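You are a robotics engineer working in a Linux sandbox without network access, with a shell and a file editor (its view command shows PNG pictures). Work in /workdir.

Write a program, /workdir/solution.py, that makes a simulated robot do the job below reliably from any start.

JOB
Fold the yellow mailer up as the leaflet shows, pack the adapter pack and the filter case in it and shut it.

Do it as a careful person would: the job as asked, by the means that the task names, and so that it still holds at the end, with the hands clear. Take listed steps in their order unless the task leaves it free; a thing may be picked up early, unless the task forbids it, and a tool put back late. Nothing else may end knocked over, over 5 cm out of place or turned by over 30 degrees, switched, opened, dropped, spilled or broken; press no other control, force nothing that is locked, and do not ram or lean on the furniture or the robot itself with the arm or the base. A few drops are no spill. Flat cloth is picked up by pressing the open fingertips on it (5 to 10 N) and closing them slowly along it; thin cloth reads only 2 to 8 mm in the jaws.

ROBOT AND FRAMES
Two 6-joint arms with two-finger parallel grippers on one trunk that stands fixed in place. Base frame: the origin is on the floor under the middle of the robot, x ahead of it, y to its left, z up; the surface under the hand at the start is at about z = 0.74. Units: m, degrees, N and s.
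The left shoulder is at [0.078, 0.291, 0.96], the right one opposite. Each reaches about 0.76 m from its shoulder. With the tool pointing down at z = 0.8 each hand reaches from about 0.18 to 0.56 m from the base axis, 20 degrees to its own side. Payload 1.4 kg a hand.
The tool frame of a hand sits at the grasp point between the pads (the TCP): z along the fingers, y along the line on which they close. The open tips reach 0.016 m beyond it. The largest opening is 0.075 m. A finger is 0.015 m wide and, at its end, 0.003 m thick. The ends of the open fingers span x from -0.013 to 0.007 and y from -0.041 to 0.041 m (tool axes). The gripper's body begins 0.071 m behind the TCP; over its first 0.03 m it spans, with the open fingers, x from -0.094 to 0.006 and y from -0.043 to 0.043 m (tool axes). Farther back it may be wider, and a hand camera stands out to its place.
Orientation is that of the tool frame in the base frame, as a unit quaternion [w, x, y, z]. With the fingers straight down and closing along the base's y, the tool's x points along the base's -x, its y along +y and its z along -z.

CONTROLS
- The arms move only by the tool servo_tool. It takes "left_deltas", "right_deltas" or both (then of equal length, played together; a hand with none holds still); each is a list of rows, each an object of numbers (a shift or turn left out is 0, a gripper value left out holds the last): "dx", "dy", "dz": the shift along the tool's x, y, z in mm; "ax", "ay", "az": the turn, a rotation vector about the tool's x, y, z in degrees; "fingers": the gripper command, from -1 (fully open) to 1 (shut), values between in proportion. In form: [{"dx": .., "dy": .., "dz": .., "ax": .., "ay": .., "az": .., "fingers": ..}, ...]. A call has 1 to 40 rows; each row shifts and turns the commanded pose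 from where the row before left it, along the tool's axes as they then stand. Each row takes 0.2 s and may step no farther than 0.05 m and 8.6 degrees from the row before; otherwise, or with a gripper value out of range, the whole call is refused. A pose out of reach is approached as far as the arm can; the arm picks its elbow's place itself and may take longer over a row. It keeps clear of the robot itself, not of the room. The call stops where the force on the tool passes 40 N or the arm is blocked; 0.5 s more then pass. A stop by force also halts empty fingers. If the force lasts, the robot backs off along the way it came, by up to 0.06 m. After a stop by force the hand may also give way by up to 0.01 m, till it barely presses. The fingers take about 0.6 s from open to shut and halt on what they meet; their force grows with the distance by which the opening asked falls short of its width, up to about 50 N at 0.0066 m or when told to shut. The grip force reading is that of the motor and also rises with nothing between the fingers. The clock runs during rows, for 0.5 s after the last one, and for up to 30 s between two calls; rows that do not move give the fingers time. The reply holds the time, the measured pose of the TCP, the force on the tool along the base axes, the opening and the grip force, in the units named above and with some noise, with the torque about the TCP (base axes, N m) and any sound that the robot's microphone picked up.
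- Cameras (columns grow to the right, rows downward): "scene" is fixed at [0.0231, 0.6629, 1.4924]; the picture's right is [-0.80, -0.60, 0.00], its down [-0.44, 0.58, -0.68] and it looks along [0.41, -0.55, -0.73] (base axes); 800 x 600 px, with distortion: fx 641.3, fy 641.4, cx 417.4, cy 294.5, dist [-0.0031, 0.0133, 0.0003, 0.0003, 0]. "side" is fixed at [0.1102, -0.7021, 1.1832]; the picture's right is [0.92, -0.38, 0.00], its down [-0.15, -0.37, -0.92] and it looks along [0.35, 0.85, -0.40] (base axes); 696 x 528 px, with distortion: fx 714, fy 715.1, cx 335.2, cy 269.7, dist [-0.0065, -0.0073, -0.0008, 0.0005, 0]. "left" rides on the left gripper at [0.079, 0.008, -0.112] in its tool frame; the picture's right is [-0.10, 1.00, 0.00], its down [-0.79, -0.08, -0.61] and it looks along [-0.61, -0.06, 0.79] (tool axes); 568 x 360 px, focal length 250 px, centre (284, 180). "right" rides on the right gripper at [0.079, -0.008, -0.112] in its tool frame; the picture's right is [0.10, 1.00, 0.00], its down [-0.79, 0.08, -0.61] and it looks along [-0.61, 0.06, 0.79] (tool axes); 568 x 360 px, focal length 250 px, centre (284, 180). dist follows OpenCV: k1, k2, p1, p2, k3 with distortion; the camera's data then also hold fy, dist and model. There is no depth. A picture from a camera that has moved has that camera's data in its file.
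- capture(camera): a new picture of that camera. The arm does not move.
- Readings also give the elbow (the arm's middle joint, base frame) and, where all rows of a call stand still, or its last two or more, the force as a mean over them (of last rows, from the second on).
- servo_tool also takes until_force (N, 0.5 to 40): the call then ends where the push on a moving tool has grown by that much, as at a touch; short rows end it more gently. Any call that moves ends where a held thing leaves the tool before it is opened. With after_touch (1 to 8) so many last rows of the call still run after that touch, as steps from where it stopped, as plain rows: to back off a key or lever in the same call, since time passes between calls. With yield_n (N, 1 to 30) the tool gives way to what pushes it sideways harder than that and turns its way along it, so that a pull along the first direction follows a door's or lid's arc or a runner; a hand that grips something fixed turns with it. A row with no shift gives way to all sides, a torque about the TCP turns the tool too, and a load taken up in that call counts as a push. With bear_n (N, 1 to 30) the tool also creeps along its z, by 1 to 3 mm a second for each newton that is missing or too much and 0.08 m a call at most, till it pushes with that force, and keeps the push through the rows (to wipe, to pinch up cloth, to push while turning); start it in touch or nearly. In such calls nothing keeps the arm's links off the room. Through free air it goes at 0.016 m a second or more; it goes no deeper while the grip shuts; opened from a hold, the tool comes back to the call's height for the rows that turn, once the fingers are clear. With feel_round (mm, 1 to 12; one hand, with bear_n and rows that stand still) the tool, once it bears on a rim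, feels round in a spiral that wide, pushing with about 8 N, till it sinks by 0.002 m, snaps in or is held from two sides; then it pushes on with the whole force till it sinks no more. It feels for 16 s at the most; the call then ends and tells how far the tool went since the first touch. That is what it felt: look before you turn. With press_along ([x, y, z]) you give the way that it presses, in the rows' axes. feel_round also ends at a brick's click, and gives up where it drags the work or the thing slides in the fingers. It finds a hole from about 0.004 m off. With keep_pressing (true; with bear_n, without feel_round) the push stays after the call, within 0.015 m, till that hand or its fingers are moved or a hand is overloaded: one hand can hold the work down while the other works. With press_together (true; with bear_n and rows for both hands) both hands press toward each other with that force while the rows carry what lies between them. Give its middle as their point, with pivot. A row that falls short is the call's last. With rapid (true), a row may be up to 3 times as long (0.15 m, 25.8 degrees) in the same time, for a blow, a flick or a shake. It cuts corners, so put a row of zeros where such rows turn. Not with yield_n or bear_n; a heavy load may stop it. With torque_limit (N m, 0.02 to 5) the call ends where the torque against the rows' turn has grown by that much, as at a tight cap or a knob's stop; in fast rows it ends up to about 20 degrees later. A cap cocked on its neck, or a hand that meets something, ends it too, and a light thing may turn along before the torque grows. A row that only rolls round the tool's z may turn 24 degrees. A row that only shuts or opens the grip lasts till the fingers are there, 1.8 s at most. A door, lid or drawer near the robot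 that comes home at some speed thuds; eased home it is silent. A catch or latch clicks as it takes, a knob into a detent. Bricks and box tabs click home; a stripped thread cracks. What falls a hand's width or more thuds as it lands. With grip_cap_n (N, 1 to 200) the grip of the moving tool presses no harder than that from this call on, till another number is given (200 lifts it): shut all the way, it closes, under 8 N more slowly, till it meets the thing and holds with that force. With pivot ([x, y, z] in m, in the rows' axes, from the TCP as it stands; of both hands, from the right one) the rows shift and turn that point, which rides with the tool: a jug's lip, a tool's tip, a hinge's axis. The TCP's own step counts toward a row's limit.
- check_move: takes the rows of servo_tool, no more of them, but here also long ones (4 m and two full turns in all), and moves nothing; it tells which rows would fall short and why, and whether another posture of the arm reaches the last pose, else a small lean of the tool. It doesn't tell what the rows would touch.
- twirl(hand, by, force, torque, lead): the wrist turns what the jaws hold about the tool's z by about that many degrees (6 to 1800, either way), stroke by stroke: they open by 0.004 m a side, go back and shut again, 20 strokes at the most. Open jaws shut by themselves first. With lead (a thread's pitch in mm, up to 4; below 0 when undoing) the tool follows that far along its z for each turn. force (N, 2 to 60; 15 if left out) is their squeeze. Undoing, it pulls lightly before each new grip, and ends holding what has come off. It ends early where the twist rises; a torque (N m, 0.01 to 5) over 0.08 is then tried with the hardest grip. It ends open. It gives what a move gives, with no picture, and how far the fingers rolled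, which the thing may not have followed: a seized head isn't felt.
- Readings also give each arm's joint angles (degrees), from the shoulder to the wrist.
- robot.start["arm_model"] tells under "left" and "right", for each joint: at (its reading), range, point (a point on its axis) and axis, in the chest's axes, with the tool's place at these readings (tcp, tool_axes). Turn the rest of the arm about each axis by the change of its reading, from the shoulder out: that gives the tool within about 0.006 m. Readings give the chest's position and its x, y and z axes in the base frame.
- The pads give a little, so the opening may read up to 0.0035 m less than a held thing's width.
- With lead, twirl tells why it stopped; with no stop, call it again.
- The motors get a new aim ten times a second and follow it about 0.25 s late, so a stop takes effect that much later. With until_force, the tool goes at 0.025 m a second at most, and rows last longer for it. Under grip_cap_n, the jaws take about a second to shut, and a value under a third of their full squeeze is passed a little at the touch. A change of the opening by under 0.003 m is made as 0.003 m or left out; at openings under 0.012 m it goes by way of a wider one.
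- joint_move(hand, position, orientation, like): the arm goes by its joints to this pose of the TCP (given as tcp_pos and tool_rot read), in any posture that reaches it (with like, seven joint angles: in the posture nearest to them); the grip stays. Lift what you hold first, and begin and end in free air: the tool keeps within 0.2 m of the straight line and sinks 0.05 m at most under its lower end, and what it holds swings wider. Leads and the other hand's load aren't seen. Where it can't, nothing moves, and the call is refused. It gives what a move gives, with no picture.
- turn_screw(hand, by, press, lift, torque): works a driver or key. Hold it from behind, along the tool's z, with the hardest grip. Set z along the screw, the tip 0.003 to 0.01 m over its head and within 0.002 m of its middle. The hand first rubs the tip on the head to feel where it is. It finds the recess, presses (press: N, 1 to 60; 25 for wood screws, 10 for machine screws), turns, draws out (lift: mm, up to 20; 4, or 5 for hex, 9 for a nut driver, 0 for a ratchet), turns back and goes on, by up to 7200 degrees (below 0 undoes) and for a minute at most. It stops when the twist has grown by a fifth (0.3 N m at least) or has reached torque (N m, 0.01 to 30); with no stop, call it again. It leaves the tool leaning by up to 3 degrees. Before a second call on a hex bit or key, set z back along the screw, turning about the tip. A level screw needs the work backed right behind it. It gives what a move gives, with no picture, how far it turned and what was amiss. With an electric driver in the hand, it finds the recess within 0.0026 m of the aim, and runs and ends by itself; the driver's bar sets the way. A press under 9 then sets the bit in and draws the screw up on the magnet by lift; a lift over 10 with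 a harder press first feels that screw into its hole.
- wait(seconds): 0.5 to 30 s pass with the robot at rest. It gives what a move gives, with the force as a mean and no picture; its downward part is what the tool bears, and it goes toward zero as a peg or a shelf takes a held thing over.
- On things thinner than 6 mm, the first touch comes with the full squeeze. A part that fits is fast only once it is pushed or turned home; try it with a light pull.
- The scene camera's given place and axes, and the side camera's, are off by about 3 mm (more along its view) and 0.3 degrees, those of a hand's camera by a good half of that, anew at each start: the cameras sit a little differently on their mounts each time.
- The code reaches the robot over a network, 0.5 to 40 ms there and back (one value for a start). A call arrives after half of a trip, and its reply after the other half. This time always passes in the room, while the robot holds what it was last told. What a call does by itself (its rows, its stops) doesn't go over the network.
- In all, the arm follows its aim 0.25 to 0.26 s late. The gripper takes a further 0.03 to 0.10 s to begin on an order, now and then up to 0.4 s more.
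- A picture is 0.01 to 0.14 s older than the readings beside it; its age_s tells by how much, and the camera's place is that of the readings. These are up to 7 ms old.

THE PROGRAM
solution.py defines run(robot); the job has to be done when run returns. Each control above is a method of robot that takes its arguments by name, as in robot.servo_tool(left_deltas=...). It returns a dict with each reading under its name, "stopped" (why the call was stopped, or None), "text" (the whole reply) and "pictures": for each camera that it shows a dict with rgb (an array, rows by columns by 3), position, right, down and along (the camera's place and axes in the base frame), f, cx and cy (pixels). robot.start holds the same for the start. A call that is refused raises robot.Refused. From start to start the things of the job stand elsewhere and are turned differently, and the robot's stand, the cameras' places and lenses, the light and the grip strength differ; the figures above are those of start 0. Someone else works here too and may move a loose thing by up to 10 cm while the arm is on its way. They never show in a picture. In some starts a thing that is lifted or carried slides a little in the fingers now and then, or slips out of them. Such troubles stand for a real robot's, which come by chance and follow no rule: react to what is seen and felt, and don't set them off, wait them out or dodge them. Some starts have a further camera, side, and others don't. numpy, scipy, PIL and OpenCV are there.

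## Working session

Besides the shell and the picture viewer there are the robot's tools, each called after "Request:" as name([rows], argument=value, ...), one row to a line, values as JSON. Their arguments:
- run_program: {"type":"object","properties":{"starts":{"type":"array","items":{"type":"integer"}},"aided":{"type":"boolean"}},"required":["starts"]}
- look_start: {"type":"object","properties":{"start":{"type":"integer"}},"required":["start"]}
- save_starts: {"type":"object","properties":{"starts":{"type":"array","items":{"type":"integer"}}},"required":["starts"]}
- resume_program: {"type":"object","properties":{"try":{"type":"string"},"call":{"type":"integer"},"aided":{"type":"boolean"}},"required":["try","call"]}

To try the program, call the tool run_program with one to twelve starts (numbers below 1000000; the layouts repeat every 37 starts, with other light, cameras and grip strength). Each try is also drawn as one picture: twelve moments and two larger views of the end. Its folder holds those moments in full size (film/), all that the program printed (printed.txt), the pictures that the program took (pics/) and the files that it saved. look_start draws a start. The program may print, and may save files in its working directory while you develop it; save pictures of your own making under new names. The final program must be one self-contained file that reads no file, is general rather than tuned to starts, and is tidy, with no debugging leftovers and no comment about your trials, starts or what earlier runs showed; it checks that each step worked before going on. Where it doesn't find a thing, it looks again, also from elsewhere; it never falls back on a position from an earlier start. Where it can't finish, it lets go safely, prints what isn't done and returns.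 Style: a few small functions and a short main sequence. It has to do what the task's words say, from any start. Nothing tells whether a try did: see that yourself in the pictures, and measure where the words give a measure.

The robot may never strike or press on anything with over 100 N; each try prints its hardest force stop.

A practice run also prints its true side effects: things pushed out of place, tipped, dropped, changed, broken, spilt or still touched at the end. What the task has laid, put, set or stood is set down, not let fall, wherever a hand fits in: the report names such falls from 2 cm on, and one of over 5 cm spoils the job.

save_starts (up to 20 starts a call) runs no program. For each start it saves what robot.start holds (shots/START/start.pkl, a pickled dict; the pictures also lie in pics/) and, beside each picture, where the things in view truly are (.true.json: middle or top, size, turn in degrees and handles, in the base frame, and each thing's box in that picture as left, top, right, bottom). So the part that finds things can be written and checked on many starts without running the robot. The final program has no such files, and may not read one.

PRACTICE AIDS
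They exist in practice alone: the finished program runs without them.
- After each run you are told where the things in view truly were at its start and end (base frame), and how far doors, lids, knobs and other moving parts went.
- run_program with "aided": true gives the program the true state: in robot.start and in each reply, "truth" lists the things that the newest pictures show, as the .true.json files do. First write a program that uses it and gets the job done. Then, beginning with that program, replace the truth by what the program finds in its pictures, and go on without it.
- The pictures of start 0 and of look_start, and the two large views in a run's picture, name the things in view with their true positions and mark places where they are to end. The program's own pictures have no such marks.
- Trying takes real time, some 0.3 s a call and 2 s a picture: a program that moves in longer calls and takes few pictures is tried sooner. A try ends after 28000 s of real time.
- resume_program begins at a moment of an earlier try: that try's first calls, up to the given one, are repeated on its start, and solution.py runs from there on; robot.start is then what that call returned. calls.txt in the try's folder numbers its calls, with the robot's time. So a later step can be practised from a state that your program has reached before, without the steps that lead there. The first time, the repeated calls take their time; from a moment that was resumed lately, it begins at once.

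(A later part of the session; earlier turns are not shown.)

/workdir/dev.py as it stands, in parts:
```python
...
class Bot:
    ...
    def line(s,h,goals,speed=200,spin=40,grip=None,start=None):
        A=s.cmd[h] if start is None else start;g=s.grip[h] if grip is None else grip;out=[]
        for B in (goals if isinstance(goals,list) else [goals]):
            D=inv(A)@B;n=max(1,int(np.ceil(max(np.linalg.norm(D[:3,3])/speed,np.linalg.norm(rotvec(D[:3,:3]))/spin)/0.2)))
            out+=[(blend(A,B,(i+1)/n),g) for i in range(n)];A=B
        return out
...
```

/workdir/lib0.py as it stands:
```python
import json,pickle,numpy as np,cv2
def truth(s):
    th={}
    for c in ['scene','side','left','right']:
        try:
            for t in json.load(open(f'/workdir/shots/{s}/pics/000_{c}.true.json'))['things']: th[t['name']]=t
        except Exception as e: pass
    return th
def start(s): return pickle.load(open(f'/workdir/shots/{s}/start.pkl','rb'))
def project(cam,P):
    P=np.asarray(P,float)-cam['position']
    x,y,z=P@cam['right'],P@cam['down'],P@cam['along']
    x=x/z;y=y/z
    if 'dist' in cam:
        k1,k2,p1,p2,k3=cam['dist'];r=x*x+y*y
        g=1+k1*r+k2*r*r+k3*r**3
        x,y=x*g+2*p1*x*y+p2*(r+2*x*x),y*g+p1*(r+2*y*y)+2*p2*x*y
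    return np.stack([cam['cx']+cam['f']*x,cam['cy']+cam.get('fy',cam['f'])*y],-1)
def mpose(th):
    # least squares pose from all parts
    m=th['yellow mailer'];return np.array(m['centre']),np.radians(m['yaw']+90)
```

```bash
cd /workdir; cat > top.py <<'E'
import lib0,cv2,numpy as np,sys
S=3.2
def top(s):
    st=lib0.start(s);th=lib0.truth(s);out=None
    x,y=np.meshgrid(np.arange(1000,0,-S),np.arange(700,-600,-S),indexing='ij');P=np.stack([x,y,0*x+741],-1)/1000
    for c in('scene',):
        cam=st['pictures'][c];q=lib0.project(cam,P).astype(np.float32);im=cv2.remap(cam['rgb'][...,::-1].copy(),q[...,0],q[...,1],cv2.INTER_LINEAR)
    px=lambda x,y:(int((700-y)/S),int((1000-x)/S))
    for yy in(300,-300): cv2.circle(im,px(60,yy),int(535/S),(255,255,255),1);cv2.circle(im,px(60,yy),5,(255,0,255),-1)
    cv2.line(im,px(162,700),px(162,-600),(0,0,255),1)
    t=th.get('goods tray')
    if t: cv2.polylines(im,[np.array([px(*p) for p in cv2.boxPoints(((t['centre'][0]*1000,t['centre'][1]*1000),(t['size'][0]*1000,t['size'][1]*1000),t['yaw']))])],True,(0,255,0),1)
    m=th['yellow mailer'];cv2.putText(im,f"{s}: {m['centre'][0]*1000:.0f},{m['centre'][1]*1000:.0f},{m['yaw']+90:.0f}",(4,16),0,.55,(0,255,255),2)
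    return im
for k,r in enumerate((range(0,20),range(20,37))):
    I=[top(s) for s in r];I+=[0*I[0]]*(20-len(I))
    cv2.imwrite(f'v/top{k}.png',np.vstack([np.hstack(I[i:i+5]) for i in range(0,20,5)]))
E
python top.py
```

```text
(no output)
```

View /workdir/v/top0.png

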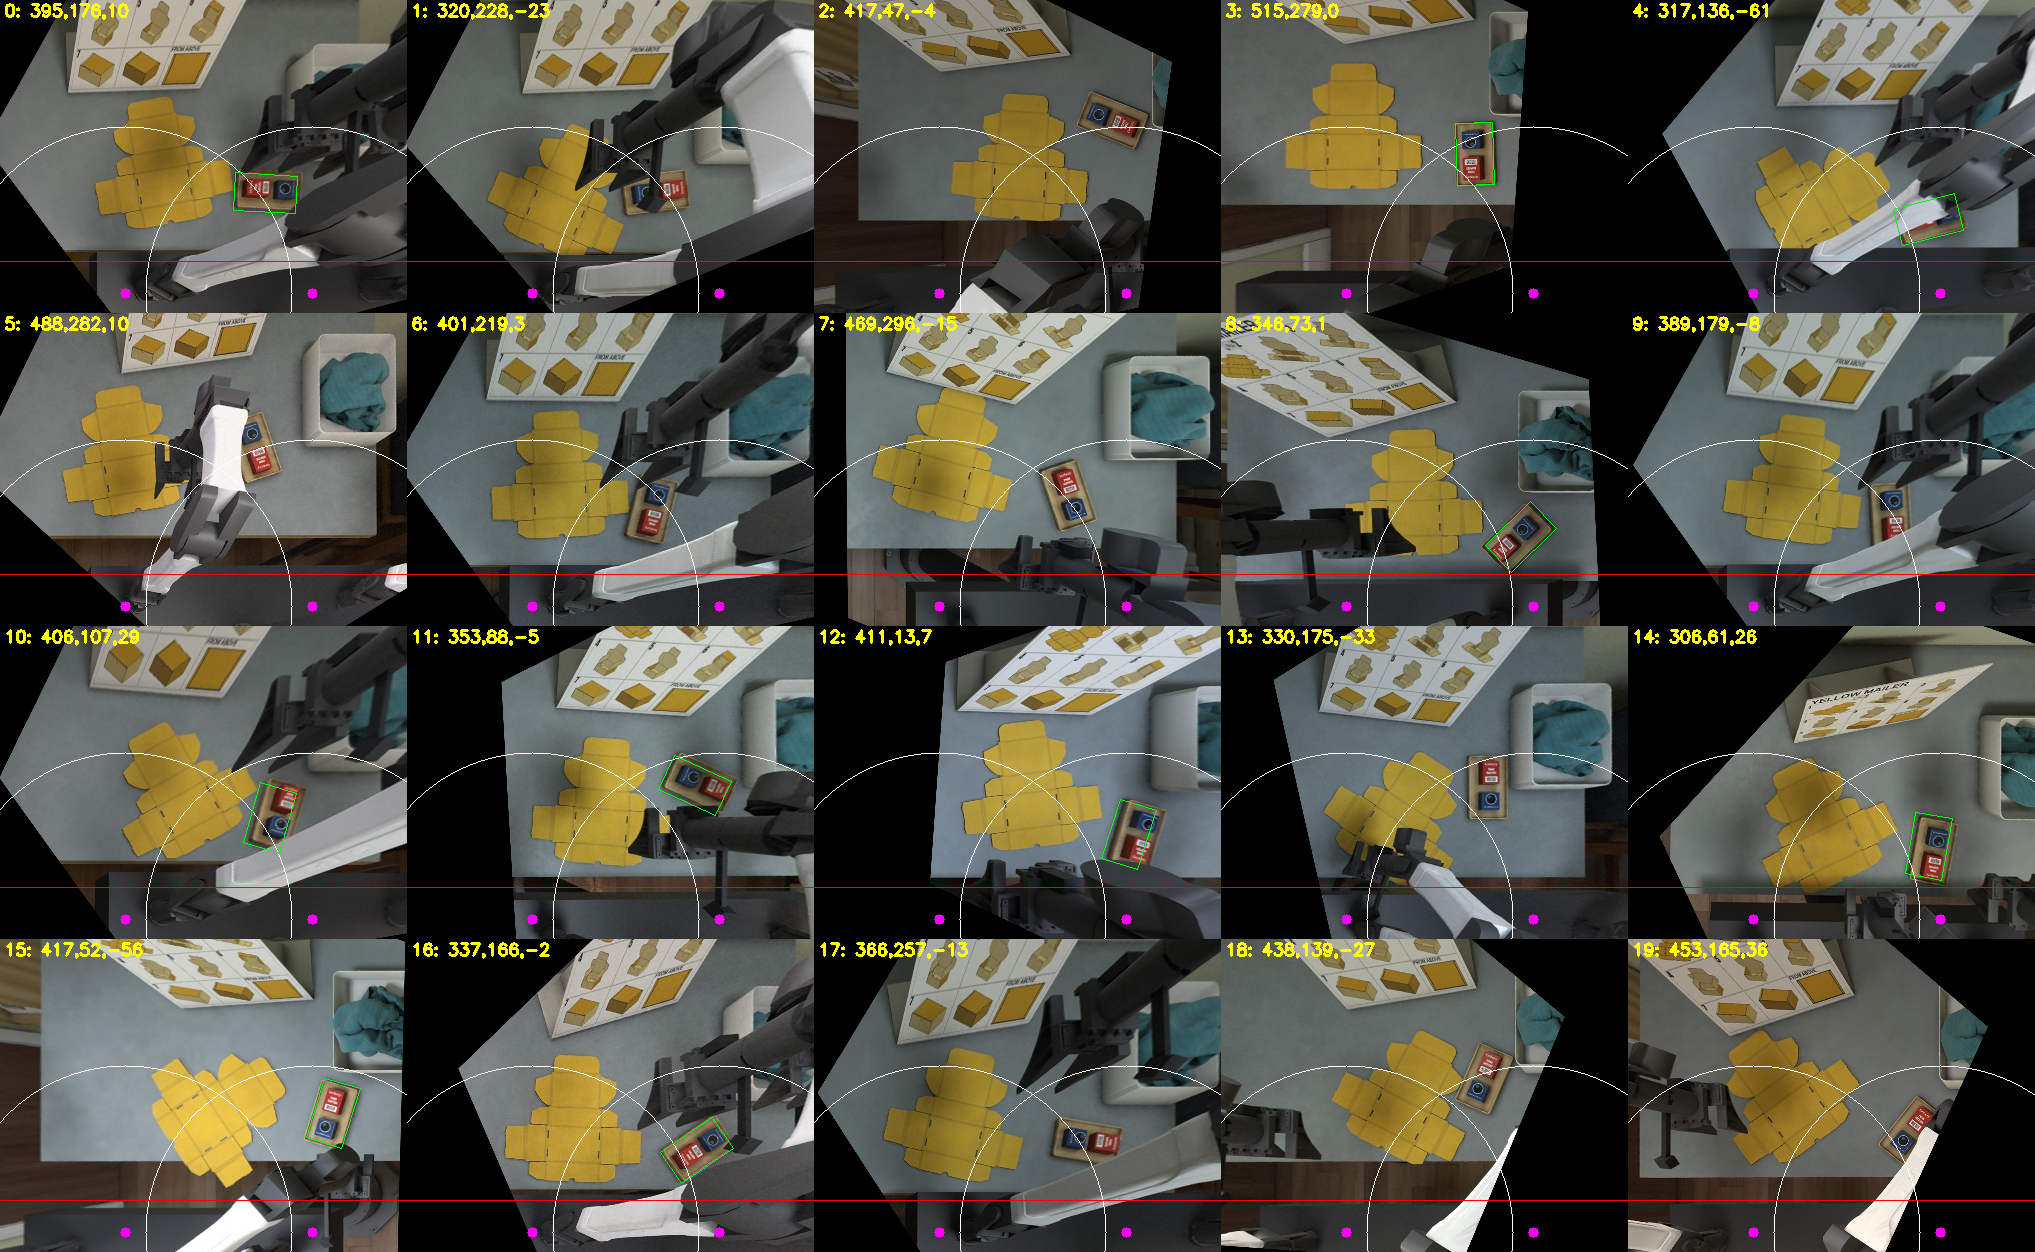

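View /workdir/v/top1.png

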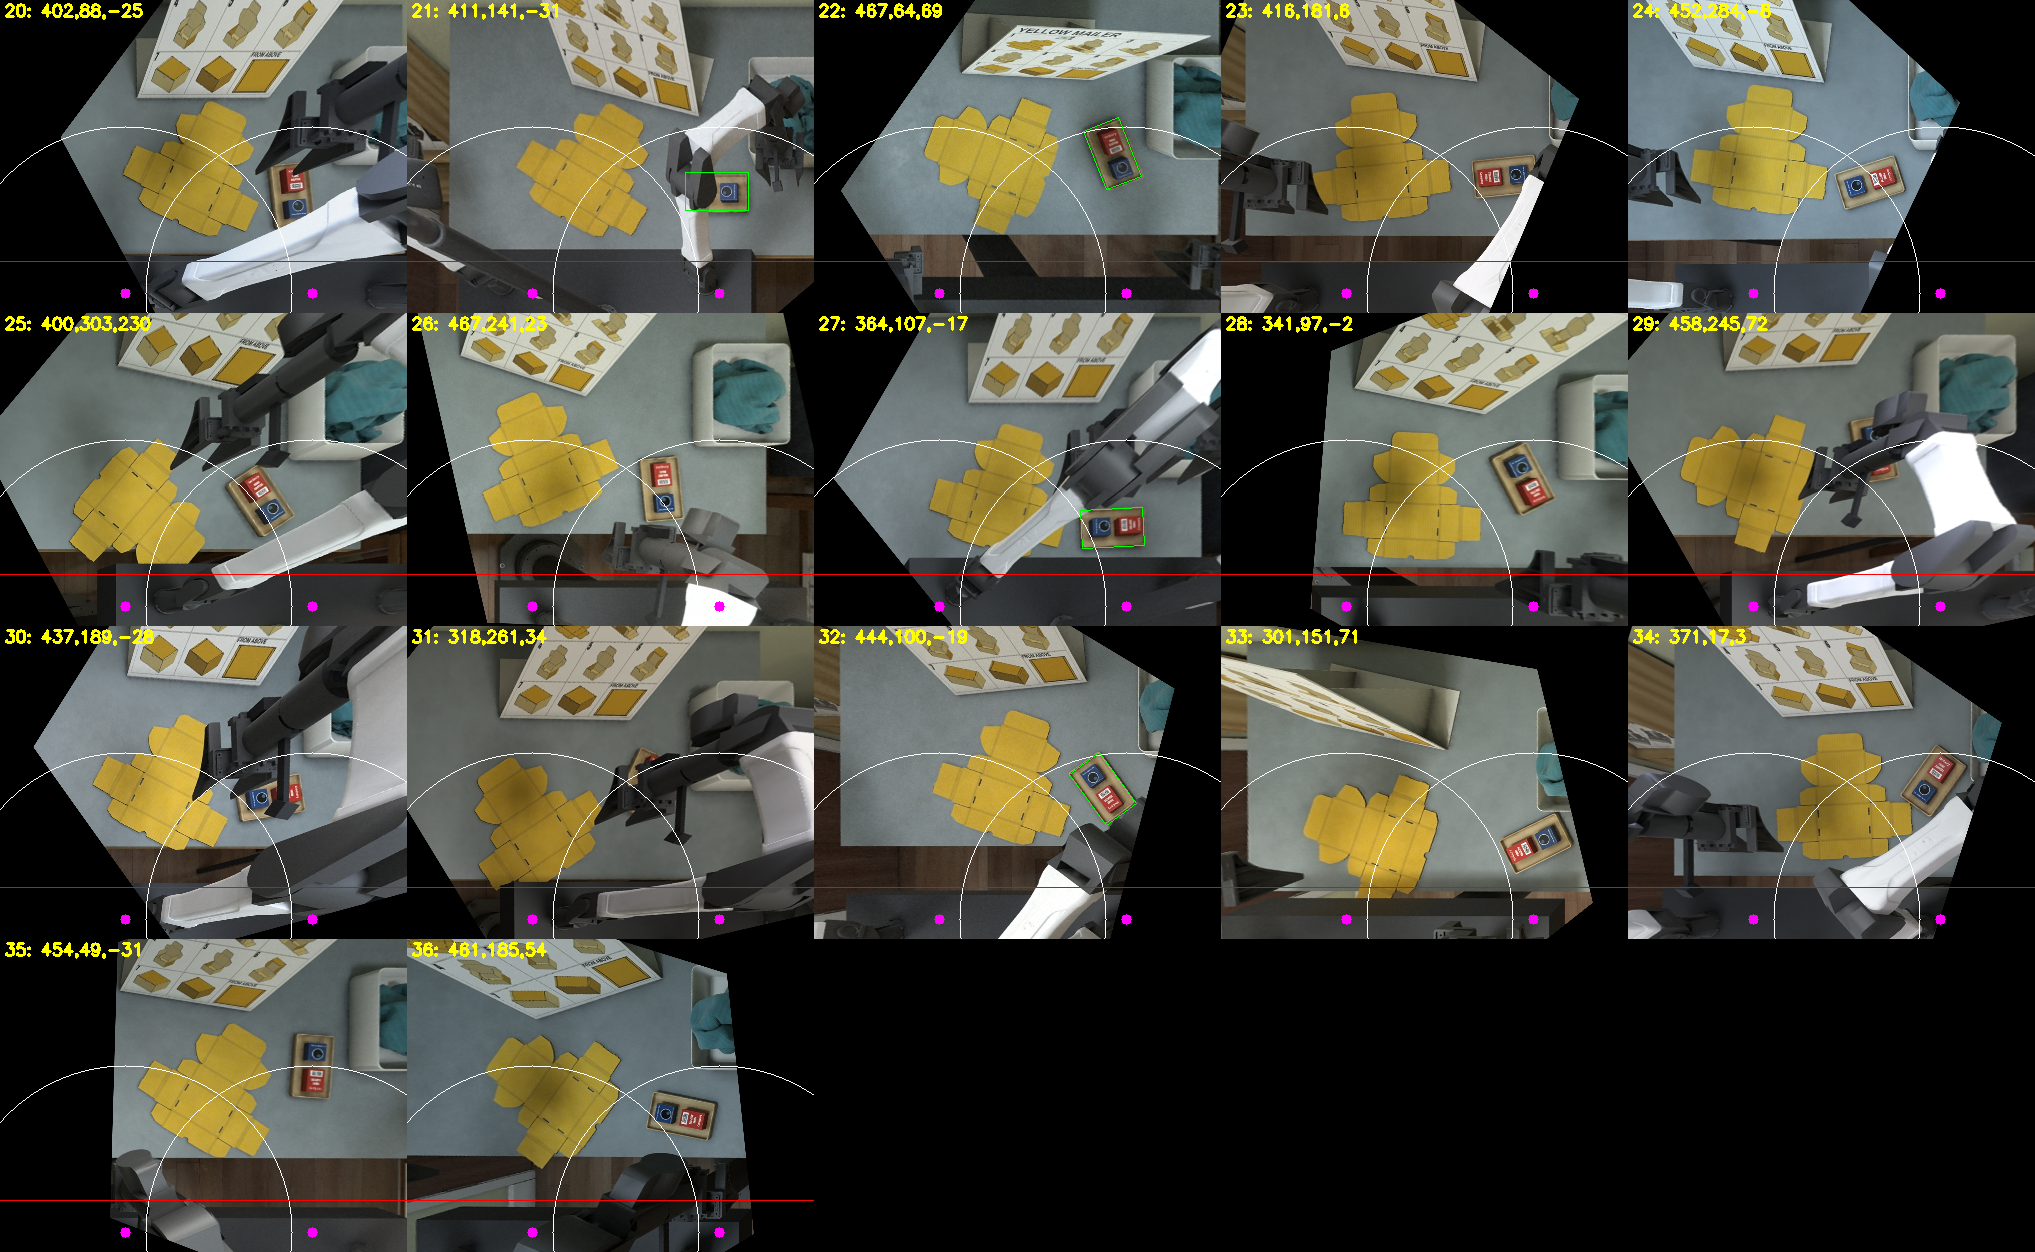

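```bash
cd /workdir; python - <<'E'
import lib0,numpy as np,cv2
for s in range(37):
    th=lib0.truth(s)
    if 'adapter pack' not in th or 'filter case' not in th: print(s,'?');continue
    a,f=[np.array(th[k]['centre'][:2])*1000 for k in('adapter pack','filter case')];c=(a+f)/2;d=(a-f)/np.linalg.norm(a-f);n=np.array([-d[1],d[0]])
    P=np.array([c+i*100*d+j*60*n for i in(-1,1) for j in(-1,1)]);m=th['yellow mailer']
    print(s,'M',np.round(np.array(m['centre'][:2])*1000),round(m['yaw']+90),'tray',c.round(),'ymax %.0f x %.0f..%.0f'%(P[:,1].max(),P[:,0].min(),P[:,0].max()),'dist',[round(np.hypot(*(g-[60,-300]))) for g in(a,f)],th['yellow mailer']['size'],round(np.linalg.norm(a-f)))
E
```

```text
0 M [395. 176.] 10 tray [ 382. -150.] ymax -46 x 315..449 dist [379, 336] [0.176, 0.113, 0.003] 90
1 M [320. 228.] -23 tray [382. -86.] ymax 22 x 309..455 dist [369, 409] [0.176, 0.113, 0.003] 90
2 M [417.  47.] -4 tray [ 614. -256.] ymax -141 x 521..707 dist [537, 577] [0.176, 0.113, 0.003] 90
3 M [515. 279.] 0 tray [ 507. -114.] ymax -50 x 405..609 dist [443, 527] [0.176, 0.113, 0.003] 90
4 M [317. 136.] -61 tray [ 297. -261.] ymax -149 x 215..379 dist [241, 248] [0.176, 0.113, 0.003] 91
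5 M [488. 282.] 10 tray [ 570. -104.] ymax -14 x 455..684 dist [501, 591] [0.176, 0.113, 0.003] 90
6 M [401. 219.] 3 tray [370. -64.] ymax 18 x 258..482 dist [363, 419] [0.176, 0.113, 0.003] 91
7 M [469. 296.] -15 tray [414. -97.] ymax -9 x 300..527 dist [452, 364] [0.176, 0.113, 0.003] 89
8 M [346.  73.] 1 tray [ 283. -259.] ymax -145 x 170..396 dist [205, 254] [0.176, 0.113, 0.003] 89
9 M [389. 179.] -8 tray [ 350. -128.] ymax -64 x 247..452 dist [298, 377] [0.176, 0.113, 0.003] 89
10 M [406. 107.] 29 tray [ 386. -164.] ymax -79 x 273..499 dist [389, 319] [0.176, 0.113, 0.003] 90
11 M [353.  88.] -5 tray [ 490. -221.] ymax -105 x 394..586 dist [413, 465] [0.176, 0.113, 0.003] 90
12 M [411.  13.] 7 tray [ 333. -308.] ymax -222 x 220..446 dist [230, 317] [0.176, 0.113, 0.003] 90
13 M [330. 175.] -33 tray [ 481. -135.] ymax -75 x 381..581 dist [494, 411] [0.176, 0.113, 0.003] 90
14 M [306.  61.] 26 tray [ 296. -263.] ymax -186 x 186..405 dist [196, 281] [0.176, 0.113, 0.003] 90
15 M [417.  52.] -56 tray [ 442. -366.] ymax -278 x 329..555 dist [432, 343] [0.176, 0.113, 0.003] 90
16 M [337. 166.] -2 tray [ 324. -227.] ymax -111 x 217..430 dist [262, 291] [0.176, 0.113, 0.003] 90
17 M [366. 257.] -13 tray [ 354. -158.] ymax -49 x 279..430 dist [303, 355] [0.176, 0.113, 0.003] 90
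18 M [438. 139.] -27 tray [ 556. -142.] ymax -47 x 441..672 dist [556, 488] [0.176, 0.113, 0.003] 90
19 M [453. 165.] 36 tray [ 387. -210.] ymax -100 x 272..502 dist [367, 315] [0.176, 0.113, 0.003] 90
20 M [402.  88.] -25 tray [ 376. -226.] ymax -156 x 271..481 dist [370, 280] [0.176, 0.113, 0.003] 90
21 M [411. 141.] -31 tray [ 388. -292.] ymax -191 x 327..450 dist [332, 331] [0.176, 0.113, 0.003] 90
22 M [467.  64.] 69 tray [ 508. -255.] ymax -164 x 394..623 dist [495, 407] [0.176, 0.113, 0.003] 91
23 M [416. 181.] 6 tray [ 432. -214.] ymax -108 x 363..502 dist [391, 379] [0.176, 0.113, 0.003] 89
24 M [452. 284.] -8 tray [420. -73.] ymax 40 x 334..506 dist [416, 440] [0.176, 0.113, 0.003] 90
25 M [400. 303.] 230 tray [ 395. -117.] ymax -11 x 279..511 dist [426, 337] [0.176, 0.113, 0.003] 89
26 M [467. 241.] 23 tray [ 438. -108.] ymax -39 x 334..543 dist [466, 383] [0.176, 0.113, 0.003] 89
27 M [364. 107.] -17 tray [ 312. -255.] ymax -152 x 248..376 dist [254, 266] [0.176, 0.113, 0.003] 90
28 M [341.  97.] -2 tray [ 477. -244.] ymax -145 x 361..593 dist [379, 463] [0.176, 0.113, 0.003] 90
29 M [458. 245.] 72 tray [564. -82.] ymax -6 x 455..672 dist [505, 593] [0.176, 0.113, 0.003] 90
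30 M [437. 189.] -28 tray [ 446. -152.] ymax -43 x 370..521 dist [407, 424] [0.176, 0.113, 0.003] 89
31 M [318. 261.] 34 tray [497. -60.] ymax 36 x 381..613 dist [527, 473] [0.176, 0.113, 0.003] 90
32 M [444. 100.] -19 tray [ 480. -225.] ymax -118 x 363..596 dist [386, 467] [0.176, 0.113, 0.003] 90
33 M [301. 151.] 71 tray [ 305. -313.] ymax -197 x 207..403 dist [227, 270] [0.176, 0.113, 0.003] 89
34 M [371.  17.] 3 tray [ 500. -273.] ymax -166 x 384..616 dist [477, 406] [0.176, 0.113, 0.003] 90
35 M [454.  49.] -31 tray [ 589. -289.] ymax -222 x 485..693 dist [484, 574] [0.176, 0.113, 0.003] 90
36 M [461. 185.] 54 tray [ 429. -182.] ymax -72 x 350..508 dist [368, 412] [0.176, 0.113, 0.003] 91
```

```bash
cd /workdir; ls; wc -l *.py; cat kin.py
```

```text
__pycache__
blank0.py
cal1.pkl
cal1.py
cal2.py
cal3.py
cal34.pkl
cal4.py
caps.pkl
caps.py
dev.py
dry.py
geo.py
gv.py
kin.py
lib0.py
pics
runs
shots
solution.py
sp.npy
start0
state.pkl
stiff.py
tab.py
top.py
v
   51 blank0.py
   15 cal1.py
   27 cal2.py
   43 cal3.py
   12 cal4.py
   50 caps.py
  131 dev.py
   34 dry.py
   23 geo.py
   16 gv.py
   59 kin.py
   21 lib0.py
   16 solution.py
   21 stiff.py
   14 tab.py
   17 top.py
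  550 total
import numpy as np
from scipy.spatial.transform import Rotation as Rot
SIDE={'left':1,'right':-1}
def turn(axis,deg):
    a=np.asarray(axis,float);return Rot.from_rotvec(a/np.linalg.norm(a)*np.radians(deg)).as_matrix()
X,Y,Z=np.eye(3)
def pose(p=(0,0,0),R=np.eye(3)):
    T=np.eye(4);T[:3,:3]=R;T[:3,3]=p;return T
def inv(T): return pose(-T[:3,:3].T@T[:3,3],T[:3,:3].T)
def apply(T,P): return np.asarray(P,float)@T[:3,:3].T+T[:3,3]
def rotvec(R): return Rot.from_matrix(R).as_rotvec(degrees=True)
DOWN=np.diag([-1.,1,-1])
TOOL0=np.array([[0,0,1.],[0,1,0],[-1,0,0]])
LIM=np.array([[-148,173],[-88,118],[2,175],[-88,88],[2,178],[-118,118.]])
def chain(hand,q):
    s=SIDE[hand]
    steps=[((60,300*s,960),-s*Z,q[0]),((20,0,0),Y,q[1]),((0,0,264),Y,q[2]-90),((245,0,60),Y,q[3]),((74,0,0),s*Z,q[4]-90),((0,0,0),-s*X,q[5])]
    T=np.eye(4);out=[]
    for p,a,d in steps:
        T=T@pose(p,turn(a,d));out.append(T)
    return out+[T@pose((166.3,0,-44),TOOL0)]
def fk(hand,q): return chain(hand,q)[-1]
def ik(hand,T):
    s=SIDE[hand];R=T[:3,:3]
    W=T[:3,3]-R@[44,0,166.3]-[60,300*s,960]
    yaw=np.degrees(np.arctan2(W[1],W[0]));Rl=turn(Z,-yaw)@R@TOOL0.T
    z=Rl[:,0];side=np.degrees(np.arcsin(np.clip(z[1],-1,1)));pitch=np.degrees(np.arctan2(-z[2],z[0]))
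    if pitch<-90: pitch+=360
    M=(turn(Y,pitch)@turn(Z,side)).T@Rl;roll=np.degrees(np.arctan2(M[2,1],M[1,1]))
    r=np.hypot(W[0],W[1])-20-74*np.cos(np.radians(pitch));h=W[2]+74*np.sin(np.radians(pitch))
    d=np.hypot(r,h);a,b=264,np.hypot(245,60)
    if d>a+b: return None
    q2=90-np.degrees(np.arctan2(h,r)+np.arccos(np.clip((a*a+d*d-b*b)/(2*a*d),-1,1)))
    q3=180-np.degrees(np.arccos(np.clip((a*a+b*b-d*d)/(2*a*b),-1,1)))+np.degrees(np.arctan2(60,245))
    return np.array([-s*yaw,q2,q3,pitch-q2-(q3-90),90+s*side,-s*roll])
def margin(hand,T):
    q=ik(hand,T)
    if q is None: return -99
    return min((q-LIM[:,0]).min(),(LIM[:,1]-q).min(),q[2]-14)
def readpose(r,h): return pose(np.array(r[h+'_tcp_pos'])*1000,Rot.from_quat(r[h+'_tool_rot'],scalar_first=True).as_matrix())
def readq(r,h): return np.delete(np.array(r[h+'_joint angles']),2)
def blend(A,B,t): return pose(A[:3,3]+t*(B[:3,3]-A[:3,3]),A[:3,:3]@Rot.from_rotvec(t*rotvec(A[:3,:3].T@B[:3,:3]),degrees=True).as_matrix())
def delta(v): return pose(v[:3],Rot.from_rotvec(v[3:],degrees=True).as_matrix())
class Cal:
    def __init__(s,h,v=np.zeros(18)):
        s.h=h;s.v=np.array(v);O=pose((60,300*SIDE[h],900));s.B=O@delta(s.v[6:12])@inv(O);s.dq=s.v[:6];s.E=delta(s.v[12:18])
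    def true(s,T): return s.B@fk(s.h,ik(s.h,T)+s.dq)
    def cmd(s,T):
        q=ik(s.h,inv(s.B)@T)
        if q is None: raise ValueError(f'{s.h} out of reach {T[:3,3]}')
        return fk(s.h,q-s.dq)
def aim(tip,yaw,lx=0,ly=0,point=(-3,0,16)):
    """lx, ly: degrees by which the fingers point towards +x, +y"""
    R=Rot.from_rotvec([ly,-lx,0],degrees=True).as_matrix()@turn(Z,yaw)@DOWN
    return pose(np.asarray(tip,float)-R@point,R)
def hand(tip,yaw,pitch=0,roll=0,point=(-3,0,16)):
    """pitch>0: the fingers point away from the camera's side; roll>0: they point to the tool's +y"""
    R=turn(Z,yaw)@turn(Y,-pitch)@turn(X,roll)@DOWN
    return pose(np.asarray(tip,float)-R@point,R)
```

```bash
cd /workdir; cat dev.py; cat solution.py; cat geo.py; cat dry.py
```

```text
import numpy as np,pickle,time
from kin import *
np.set_printoptions(precision=1,suppress=True,linewidth=200)
class Bot:
    def __init__(s,robot):
        s.robot=robot;s.r=robot.start;s.cmd={h:readpose(s.r,h) for h in SIDE};s.log=[];s.n=0
        s.grip={h:1-2*s.r[h+'_gripper_width']/0.075 for h in SIDE}
        s.grip={h:float(np.clip(g,-1,1)) for h,g in s.grip.items()}
        s.truth={t['name'].replace('yellow mailer ',''):t for t in s.r.get('truth',[])}
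        s.resumed=False
        import os
        if s.r['clock']>0 and os.path.exists('/workdir/state.pkl'):
            f=open('/workdir/state.pkl','rb');k=s.key();best=4
            try:
                while True:
                    kk,st=pickle.load(f);d=np.abs(kk-k).sum()
                    if d<best+.3: best=min(best,d);s.cmd,s.grip,s.n,tr=st;s.truth={**tr,**s.truth};s.resumed=True
            except EOFError: pass
            print('resumed',s.resumed,s.n,round(best,2))
    def key(s): return np.r_[np.r_[s.r['left_tcp_pos'],s.r['right_tcp_pos'],s.r['left_gripper_width']/3,s.r['right_gripper_width']/3]*1000,readq(s.r,'left'),readq(s.r,'right')]
    def keep(s):
        with open('/workdir/state.pkl','ab') as f: pickle.dump((s.key(),(s.cmd,s.grip,s.n,s.truth)),f)
    def note(s,r):
        s.n+=1
        for t in r.get('truth',[]): s.truth[t['name'].replace('yellow mailer ','')]=t
    def play(s,paths,**kw):
        """paths: hand -> list of (pose, fingers), one per row"""
        n=max(len(p) for p in paths.values())
        for i in range(0,n,40):
            args={}
            for h,p in paths.items():
                p=(p+[p[-1]]*(n-len(p)))[i:i+40];rows=[]
                for T,g in p:
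                    D=inv(s.cmd[h])@T;s.cmd[h]=T;s.grip[h]=g
                    rows.append(dict(zip(['dx','dy','dz','ax','ay','az','fingers'],map(float,[*D[:3,3],*rotvec(D[:3,:3]),g]))))
                args[h+'_deltas']=rows
            s.r=s.robot.servo_tool(**args,**kw);s.note(s.r)
            s.log.append(dict(n=s.n,kind='move',cmd=dict(s.cmd),r={k:v for k,v in s.r.items() if k not in('pictures',)}))
            short=[k+': '+str(v) for k,v in s.r.items() if 'out of reach' in k]
            if s.r['stopped'] or short:
                print('STOP',s.n,s.r['stopped'],short)
                for h in paths: s.cmd[h]=readpose(s.r,h)
                s.keep();return False
            s.keep()
        return True
    def check(s,**paths):
        args={}
        for h,p in paths.items():
            A=s.cmd[h];rows=[]
            for T in p:
                D=inv(A)@T;A=T;rows.append(dict(zip(['dx','dy','dz','ax','ay','az'],map(float,[*D[:3,3],*rotvec(D[:3,:3])]))))
            args[h+'_deltas']=rows
        r=s.robot.check_move(**args);s.n+=1;return r['text']
    def line(s,h,goals,speed=200,spin=40,grip=None,start=None):
        A=s.cmd[h] if start is None else start;g=s.grip[h] if grip is None else grip;out=[]
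        for B in (goals if isinstance(goals,list) else [goals]):
            D=inv(A)@B;n=max(1,int(np.ceil(max(np.linalg.norm(D[:3,3])/speed,np.linalg.norm(rotvec(D[:3,:3]))/spin)/0.2)))
            out+=[(blend(A,B,(i+1)/n),g) for i in range(n)];A=B
        return out
    def go(s,h,goals,speed=200,spin=40,grip=None,**kw): return s.play({h:s.line(h,goals,speed,spin,grip)},**kw)
    def both(s,L,R,speed=200,spin=40,gl=None,gr=None,**kw): return s.play({'left':s.line('left',L,speed,spin,gl),'right':s.line('right',R,speed,spin,gr)},**kw)
    def snap(s,c,tag=''):
        r=s.robot.capture(camera=c);s.note(r);p=r['pictures'][c]
        s.log.append(dict(n=s.n,kind='pic',cam=c,pic=p,tag=tag,cmd=dict(s.cmd),truth=r.get('truth'),r={k:v for k,v in s.r.items() if k not in('pictures','arm_model')}))
        return p
    def show(s,h,tag=''):
        r=s.r;T=readpose(r,h)
        print(s.n,tag,h[0],'pos',T[:3,3],'err',T[:3,3]-s.cmd[h][:3,3],'rot',rotvec(T[:3,:3]@s.cmd[h][:3,:3].T),'F',r[h+'_wrist_force'],'w',r[h+'_gripper_width'])
    def angles(s):
        return ' '.join(f"{''.join(w[0] for w in k.split())}={t['now']:.0f}" for k,t in sorted(s.truth.items()) if 'now' in t)+f" M{s.truth['yellow mailer']['centre']} {s.truth['yellow mailer']['yaw']}"
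    def save(s): pickle.dump(s.log,open('log.pkl','wb'))
class CalBot(Bot):
    """works with true poses given in the mailer's frame (z=0 on the table)"""
    def setup(s,V,M):
        s.cal={h:Cal(h,V[h]) for h in SIDE};s.M=M
    def at(s,h): return inv(s.M)@s.cal[h].true(s.cmd[h])
    def real(s,h): return inv(s.M)@s.cal[h].true(readpose(s.r,h))
    def path(s,h,goals,speed=200,spin=38,grip=None,start=None):
        p=s.line(h,goals,speed,spin,grip,s.at(h) if start is None else start)
        p=[(s.cal[h].cmd(s.M@T),g) for T,g in p]
        m=min(margin(h,T) for T,g in p)
        if m<2: print('MARGIN',h,m,ik(h,p[-1][0]))
        return p
    def go(s,h,goals,speed=200,spin=38,grip=None,**kw): return s.play({h:s.path(h,goals,speed,spin,grip)},**kw)
    def both(s,L,R,speed=200,spin=38,gl=None,gr=None,**kw): return s.play({'left':s.path('left',L,speed,spin,gl),'right':s.path('right',R,speed,spin,gr)},**kw)
    def show(s,h,tag='',point=(-3,0,16)):
        p=apply(s.real(h),point);c=apply(s.at(h),point)
        print(s.n,tag,h[0],'tip',p,'off',p-c,'F',s.r[h+'_wrist_force'],'w',s.r[h+'_gripper_width'])
    def refresh(s):
        m=s.truth['yellow mailer'];s.M=pose((m['centre'][0]*1000,m['centre'][1]*1000,740),turn(Z,m['yaw']+90))
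    def ang(s,*keys):
        d={''.join(w[0] for w in k.split()):t['now'] for k,t in s.truth.items() if 'now' in t};m=s.truth['yellow mailer']
        return ' '.join(f'{k}={d.get(k)}' for k in keys)+f" M{m['centre']} {m['yaw']}"
def bot34(robot):
    b=CalBot(robot);b.setup(pickle.load(open('/workdir/cal34.pkl','rb')),pose((370.8,17,740),turn(Z,3.2)));return b
def locate(b,h):
    import blank0
    cam=b.snap(h);Tr=readpose(b.r,h);Tc=b.cal[h].true(Tr)@b.cal[h].E@inv(Tr)@blank0.campose(cam)
    b.refresh();C,n,res=blank0.fit(cam,inv(Tc)@b.M@pose((0,0,2.6)),(8,5,3,3))
    M=Tc@C;b.M=pose((M[0,3],M[1,3],740),turn(Z,np.degrees(np.arctan2(M[1,0],M[0,0]))))
    print('located',M[:3,3],rotvec(M[:3,:3]),n,round(res,2))
import caps as _c
_C,_SH=pickle.load(open('/workdir/caps.pkl','rb'))
def gap(TL,TR,gl=1,gr=1):
    ql,qr=ik('left',TL),ik('right',TR)
    a,b=_c.place(np.array([chain('left',ql)]),np.array([gl]),_C);c,d=_c.place(np.array([chain('right',qr)]),np.array([gr]),_C)
    D=_c.segdist(a[:,:,None],b[:,:,None],c[:,None],d[:,None])-_C[:,7][:,None]-_C[:,7]
    return D.min(),np.unravel_index(D[0].argmin(),D[0].shape)
def shelf(h,T,g=1):
    a,b=_c.place(np.array([chain(h,ik(h,T))]),np.array([g]),_C)
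    t=np.linspace(0,1,9)[:,None];p=a[:,2:,None]+t*(b-a)[:,2:,None]
    dx=p[...,0]-_SH[0];dz=np.maximum(p[...,2]-_SH[2],_SH[1]-p[...,2])
    return ((np.hypot(np.maximum(dx,0),np.maximum(dz,0))+np.minimum(np.maximum(dx,dz),0)).min(-1)-_C[2:,7]).min()
import geo
def clear(b,TL,TR,gl,gr):
    L=b.cal['left'].cmd(b.M@TL);R=b.cal['right'].cmd(b.M@TR)
    return dict(grip=round(geo.ggap(TL,TR,gl,gr)),arm=round(gap(L,R,gl,gr)[0]),shelf=(round(shelf('left',L,gl)),round(shelf('right',R,gr))),lim=(round(margin('left',L)),round(margin('right',R))))
class Fake:
    def __init__(s,n=34):
        import lib0;s.start=lib0.start(n)
def tip(p,yaw,pitch=0,roll=0,y=0): return hand(p,yaw,pitch,roll,(3,y,16))
DRY=False
KJ=np.array([250,300,115,15,15,10.])
def load(b,h,T,point,F):
    """pose to command (mailer frame) so that the hand stands at T and pushes with F (mailer axes) at tool point"""
    c=b.cal[h];W=inv(c.B)@b.M;q=ik(h,W@T);F=W[:3,:3]@np.asarray(F,float);p=apply(fk(h,q),point)
    tau=np.array([(apply(fk(h,q+.01*e),point)-p)@F/1000/np.radians(.01) for e in np.eye(6)])
    return inv(W)@fk(h,q+np.degrees(tau/KJ))
TIP=(3,0,15)
def tip(p,yaw,pitch=0,roll=0,y=0): return hand(p,yaw,pitch,roll,(3,y,15))
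def pressing(b,h,T,F=15,point=TIP): return load(b,h,T,point,(0,0,-F))
import sys;sys.path.insert(0,'/workdir')
from dev import *
def run(robot):
    b=bot34(robot);b.refresh();b.grip={h:max(-1,g) for h,g in b.grip.items()}
    L=lambda z:tip((-82,25,z),-90,35)
    b.go('left',[tip((-82,0,70),0,0,-30),L(60),L(15)],grip=0)
    b.go('left',pressing(b,'left',L(4.5),18),speed=40);b.show('left','',TIP)
    R=lambda y,z,roll=20:tip((-84,y,z),0,0,roll)
    arc=lambda a,r:R(-85-r*np.cos(np.radians(a)),1.3+r*np.sin(np.radians(a)))
    b.go('right',[R(-150,120),R(-150,8)],grip=1)
    b.go('right',[R(-125,8),arc(40,36)],speed=80)
    for top in (65,85,105,125,145,160,172):
        b.go('right',[arc(a,36) for a in np.linspace(30,top,6)],speed=100);s=b.ang('rfe')
        b.go('right',[arc(a,36) for a in np.linspace(top,10,6)],speed=100);print(top,s,b.ang('rfe'))
    for k in range(3): b.r=robot.wait(seconds=5);b.note(b.r);print('5s',b.ang('rfe'))
    b.save()
import numpy as np
from kin import *
from scipy.spatial.distance import cdist
PZ=[16,0,-16,-32,-48,-51,-71];PX=[-1,-13,-27,-45,-80,-95,-95];PT=[1.8,3.5,8,15,22,25,25]
def finger(step=7):
    P=[]
    for z in np.r_[16:-16:-4,-16:-72:-5]:
        x0=np.interp(-z,-np.array(PZ),PX);t=np.interp(-z,-np.array(PZ),PT)
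        for x in np.linspace(x0,7,max(2,int((7-x0)/step)+1)): P+=[(x,0,z),(x,t,z)]
    return np.array(P)
FING=finger()
def boxpts(lo,hi,step=12):
    g=[np.linspace(a,b,max(2,int((b-a)/step)+1)) for a,b in zip(lo,hi)];P=np.stack(np.meshgrid(*g),-1).reshape(-1,3)
    return P[((P==lo)|(P==hi)).any(1)]
a=np.linspace(0,2*np.pi,12,endpoint=False)
BODY=np.vstack([boxpts((-94,-43,-87),(6,43,-71)),boxpts((-92,-17,-110),(-70,17,-87)),[(-44+29*np.cos(t),29*np.sin(t),z) for t in a for z in range(-100,-190,-15)],
  boxpts((-15,-6,-124),(60,6,-114)),apply(pose((79,0,-115),turn(Y,-38)),boxpts((-14,-24,-14),(14,24,14)))])
def cloud(g):
    w=(1-g)/2*37.5
    return np.vstack([FING+[0,w,0],(FING+[0,w,0])*[1,-1,1],BODY])
def ggap(TL,TR,gl,gr): return cdist(apply(TL,cloud(gl)),apply(TR,cloud(gr))).min()
def low(T,g): 
    P=apply(T,cloud(g));return P[P[:,2].argmin()]
import sys,importlib,copy
import dev,geo,lib0
from dev import *
class Dry:
    Refused=ValueError
    def __init__(s,n):
        s.start=lib0.start(n);s.start['truth']=list(lib0.truth(n).values());s.T={h:readpose(s.start,h) for h in SIDE};s.g={h:-1 for h in SIDE};s.n=0;s.t=0
        V=pickle.load(open('/workdir/cal34.pkl','rb'));s.cal={h:Cal(h,V[h]) for h in SIDE}
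    def reply(s):
        s.n+=1;r={k:v for k,v in s.start.items() if k!='pictures'};r['stopped']=None;r['clock']=0
        for h in SIDE:
            r[h+'_tcp_pos']=list(s.T[h][:3,3]/1000);r[h+'_tool_rot']=list(Rot.from_matrix(s.T[h][:3,:3]).as_quat(scalar_first=True));r[h+'_gripper_width']=(1-s.g[h])*.0375
        return r
    def servo_tool(s,**kw):
        rows={h:kw[h+'_deltas'] for h in SIDE if h+'_deltas' in kw};w=[]
        for i in range(len(next(iter(rows.values())))):
            for h in rows:
                d=rows[h][i];v=np.array([d[k] for k in('dx','dy','dz','ax','ay','az')]);assert np.linalg.norm(v[:3])<50 and np.linalg.norm(v[3:])<8.6,v
                s.T[h]=s.T[h]@delta(v);s.g[h]=d['fingers']
            L,R=s.T['left'],s.T['right'];s.t+=.2
            w.append((geo.ggap(s.cal['left'].true(L),s.cal['right'].true(R),s.g['left'],s.g['right']),gap(L,R,s.g['left'],s.g['right'])[0],min(shelf(h,s.T[h],s.g[h]) for h in SIDE),min(margin(h,s.T[h]) for h in SIDE)))
        w=np.min(w,0);s.t+=.5
        if (w<[8,8,8,3]).any(): print('!!',s.n+1,'grip,arm,shelf,lim',w,file=sys.stderr)
        return s.reply()
    def wait(s,seconds): s.t+=seconds;return s.reply()
    def capture(s,camera):
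        r=s.reply();r['pictures']=s.start['pictures'];return r
if __name__=='__main__':
    import io,contextlib
    dev.Bot.keep=lambda s:None;dev.Bot.save=lambda s:None;dev.DRY=True
    import solution
    d=Dry(int(sys.argv[1]) if len(sys.argv)>1 else 34)
    with contextlib.redirect_stdout(io.StringIO()): solution.run(d)
    print('dry ok',d.n,'calls',round(d.t),'s')
```

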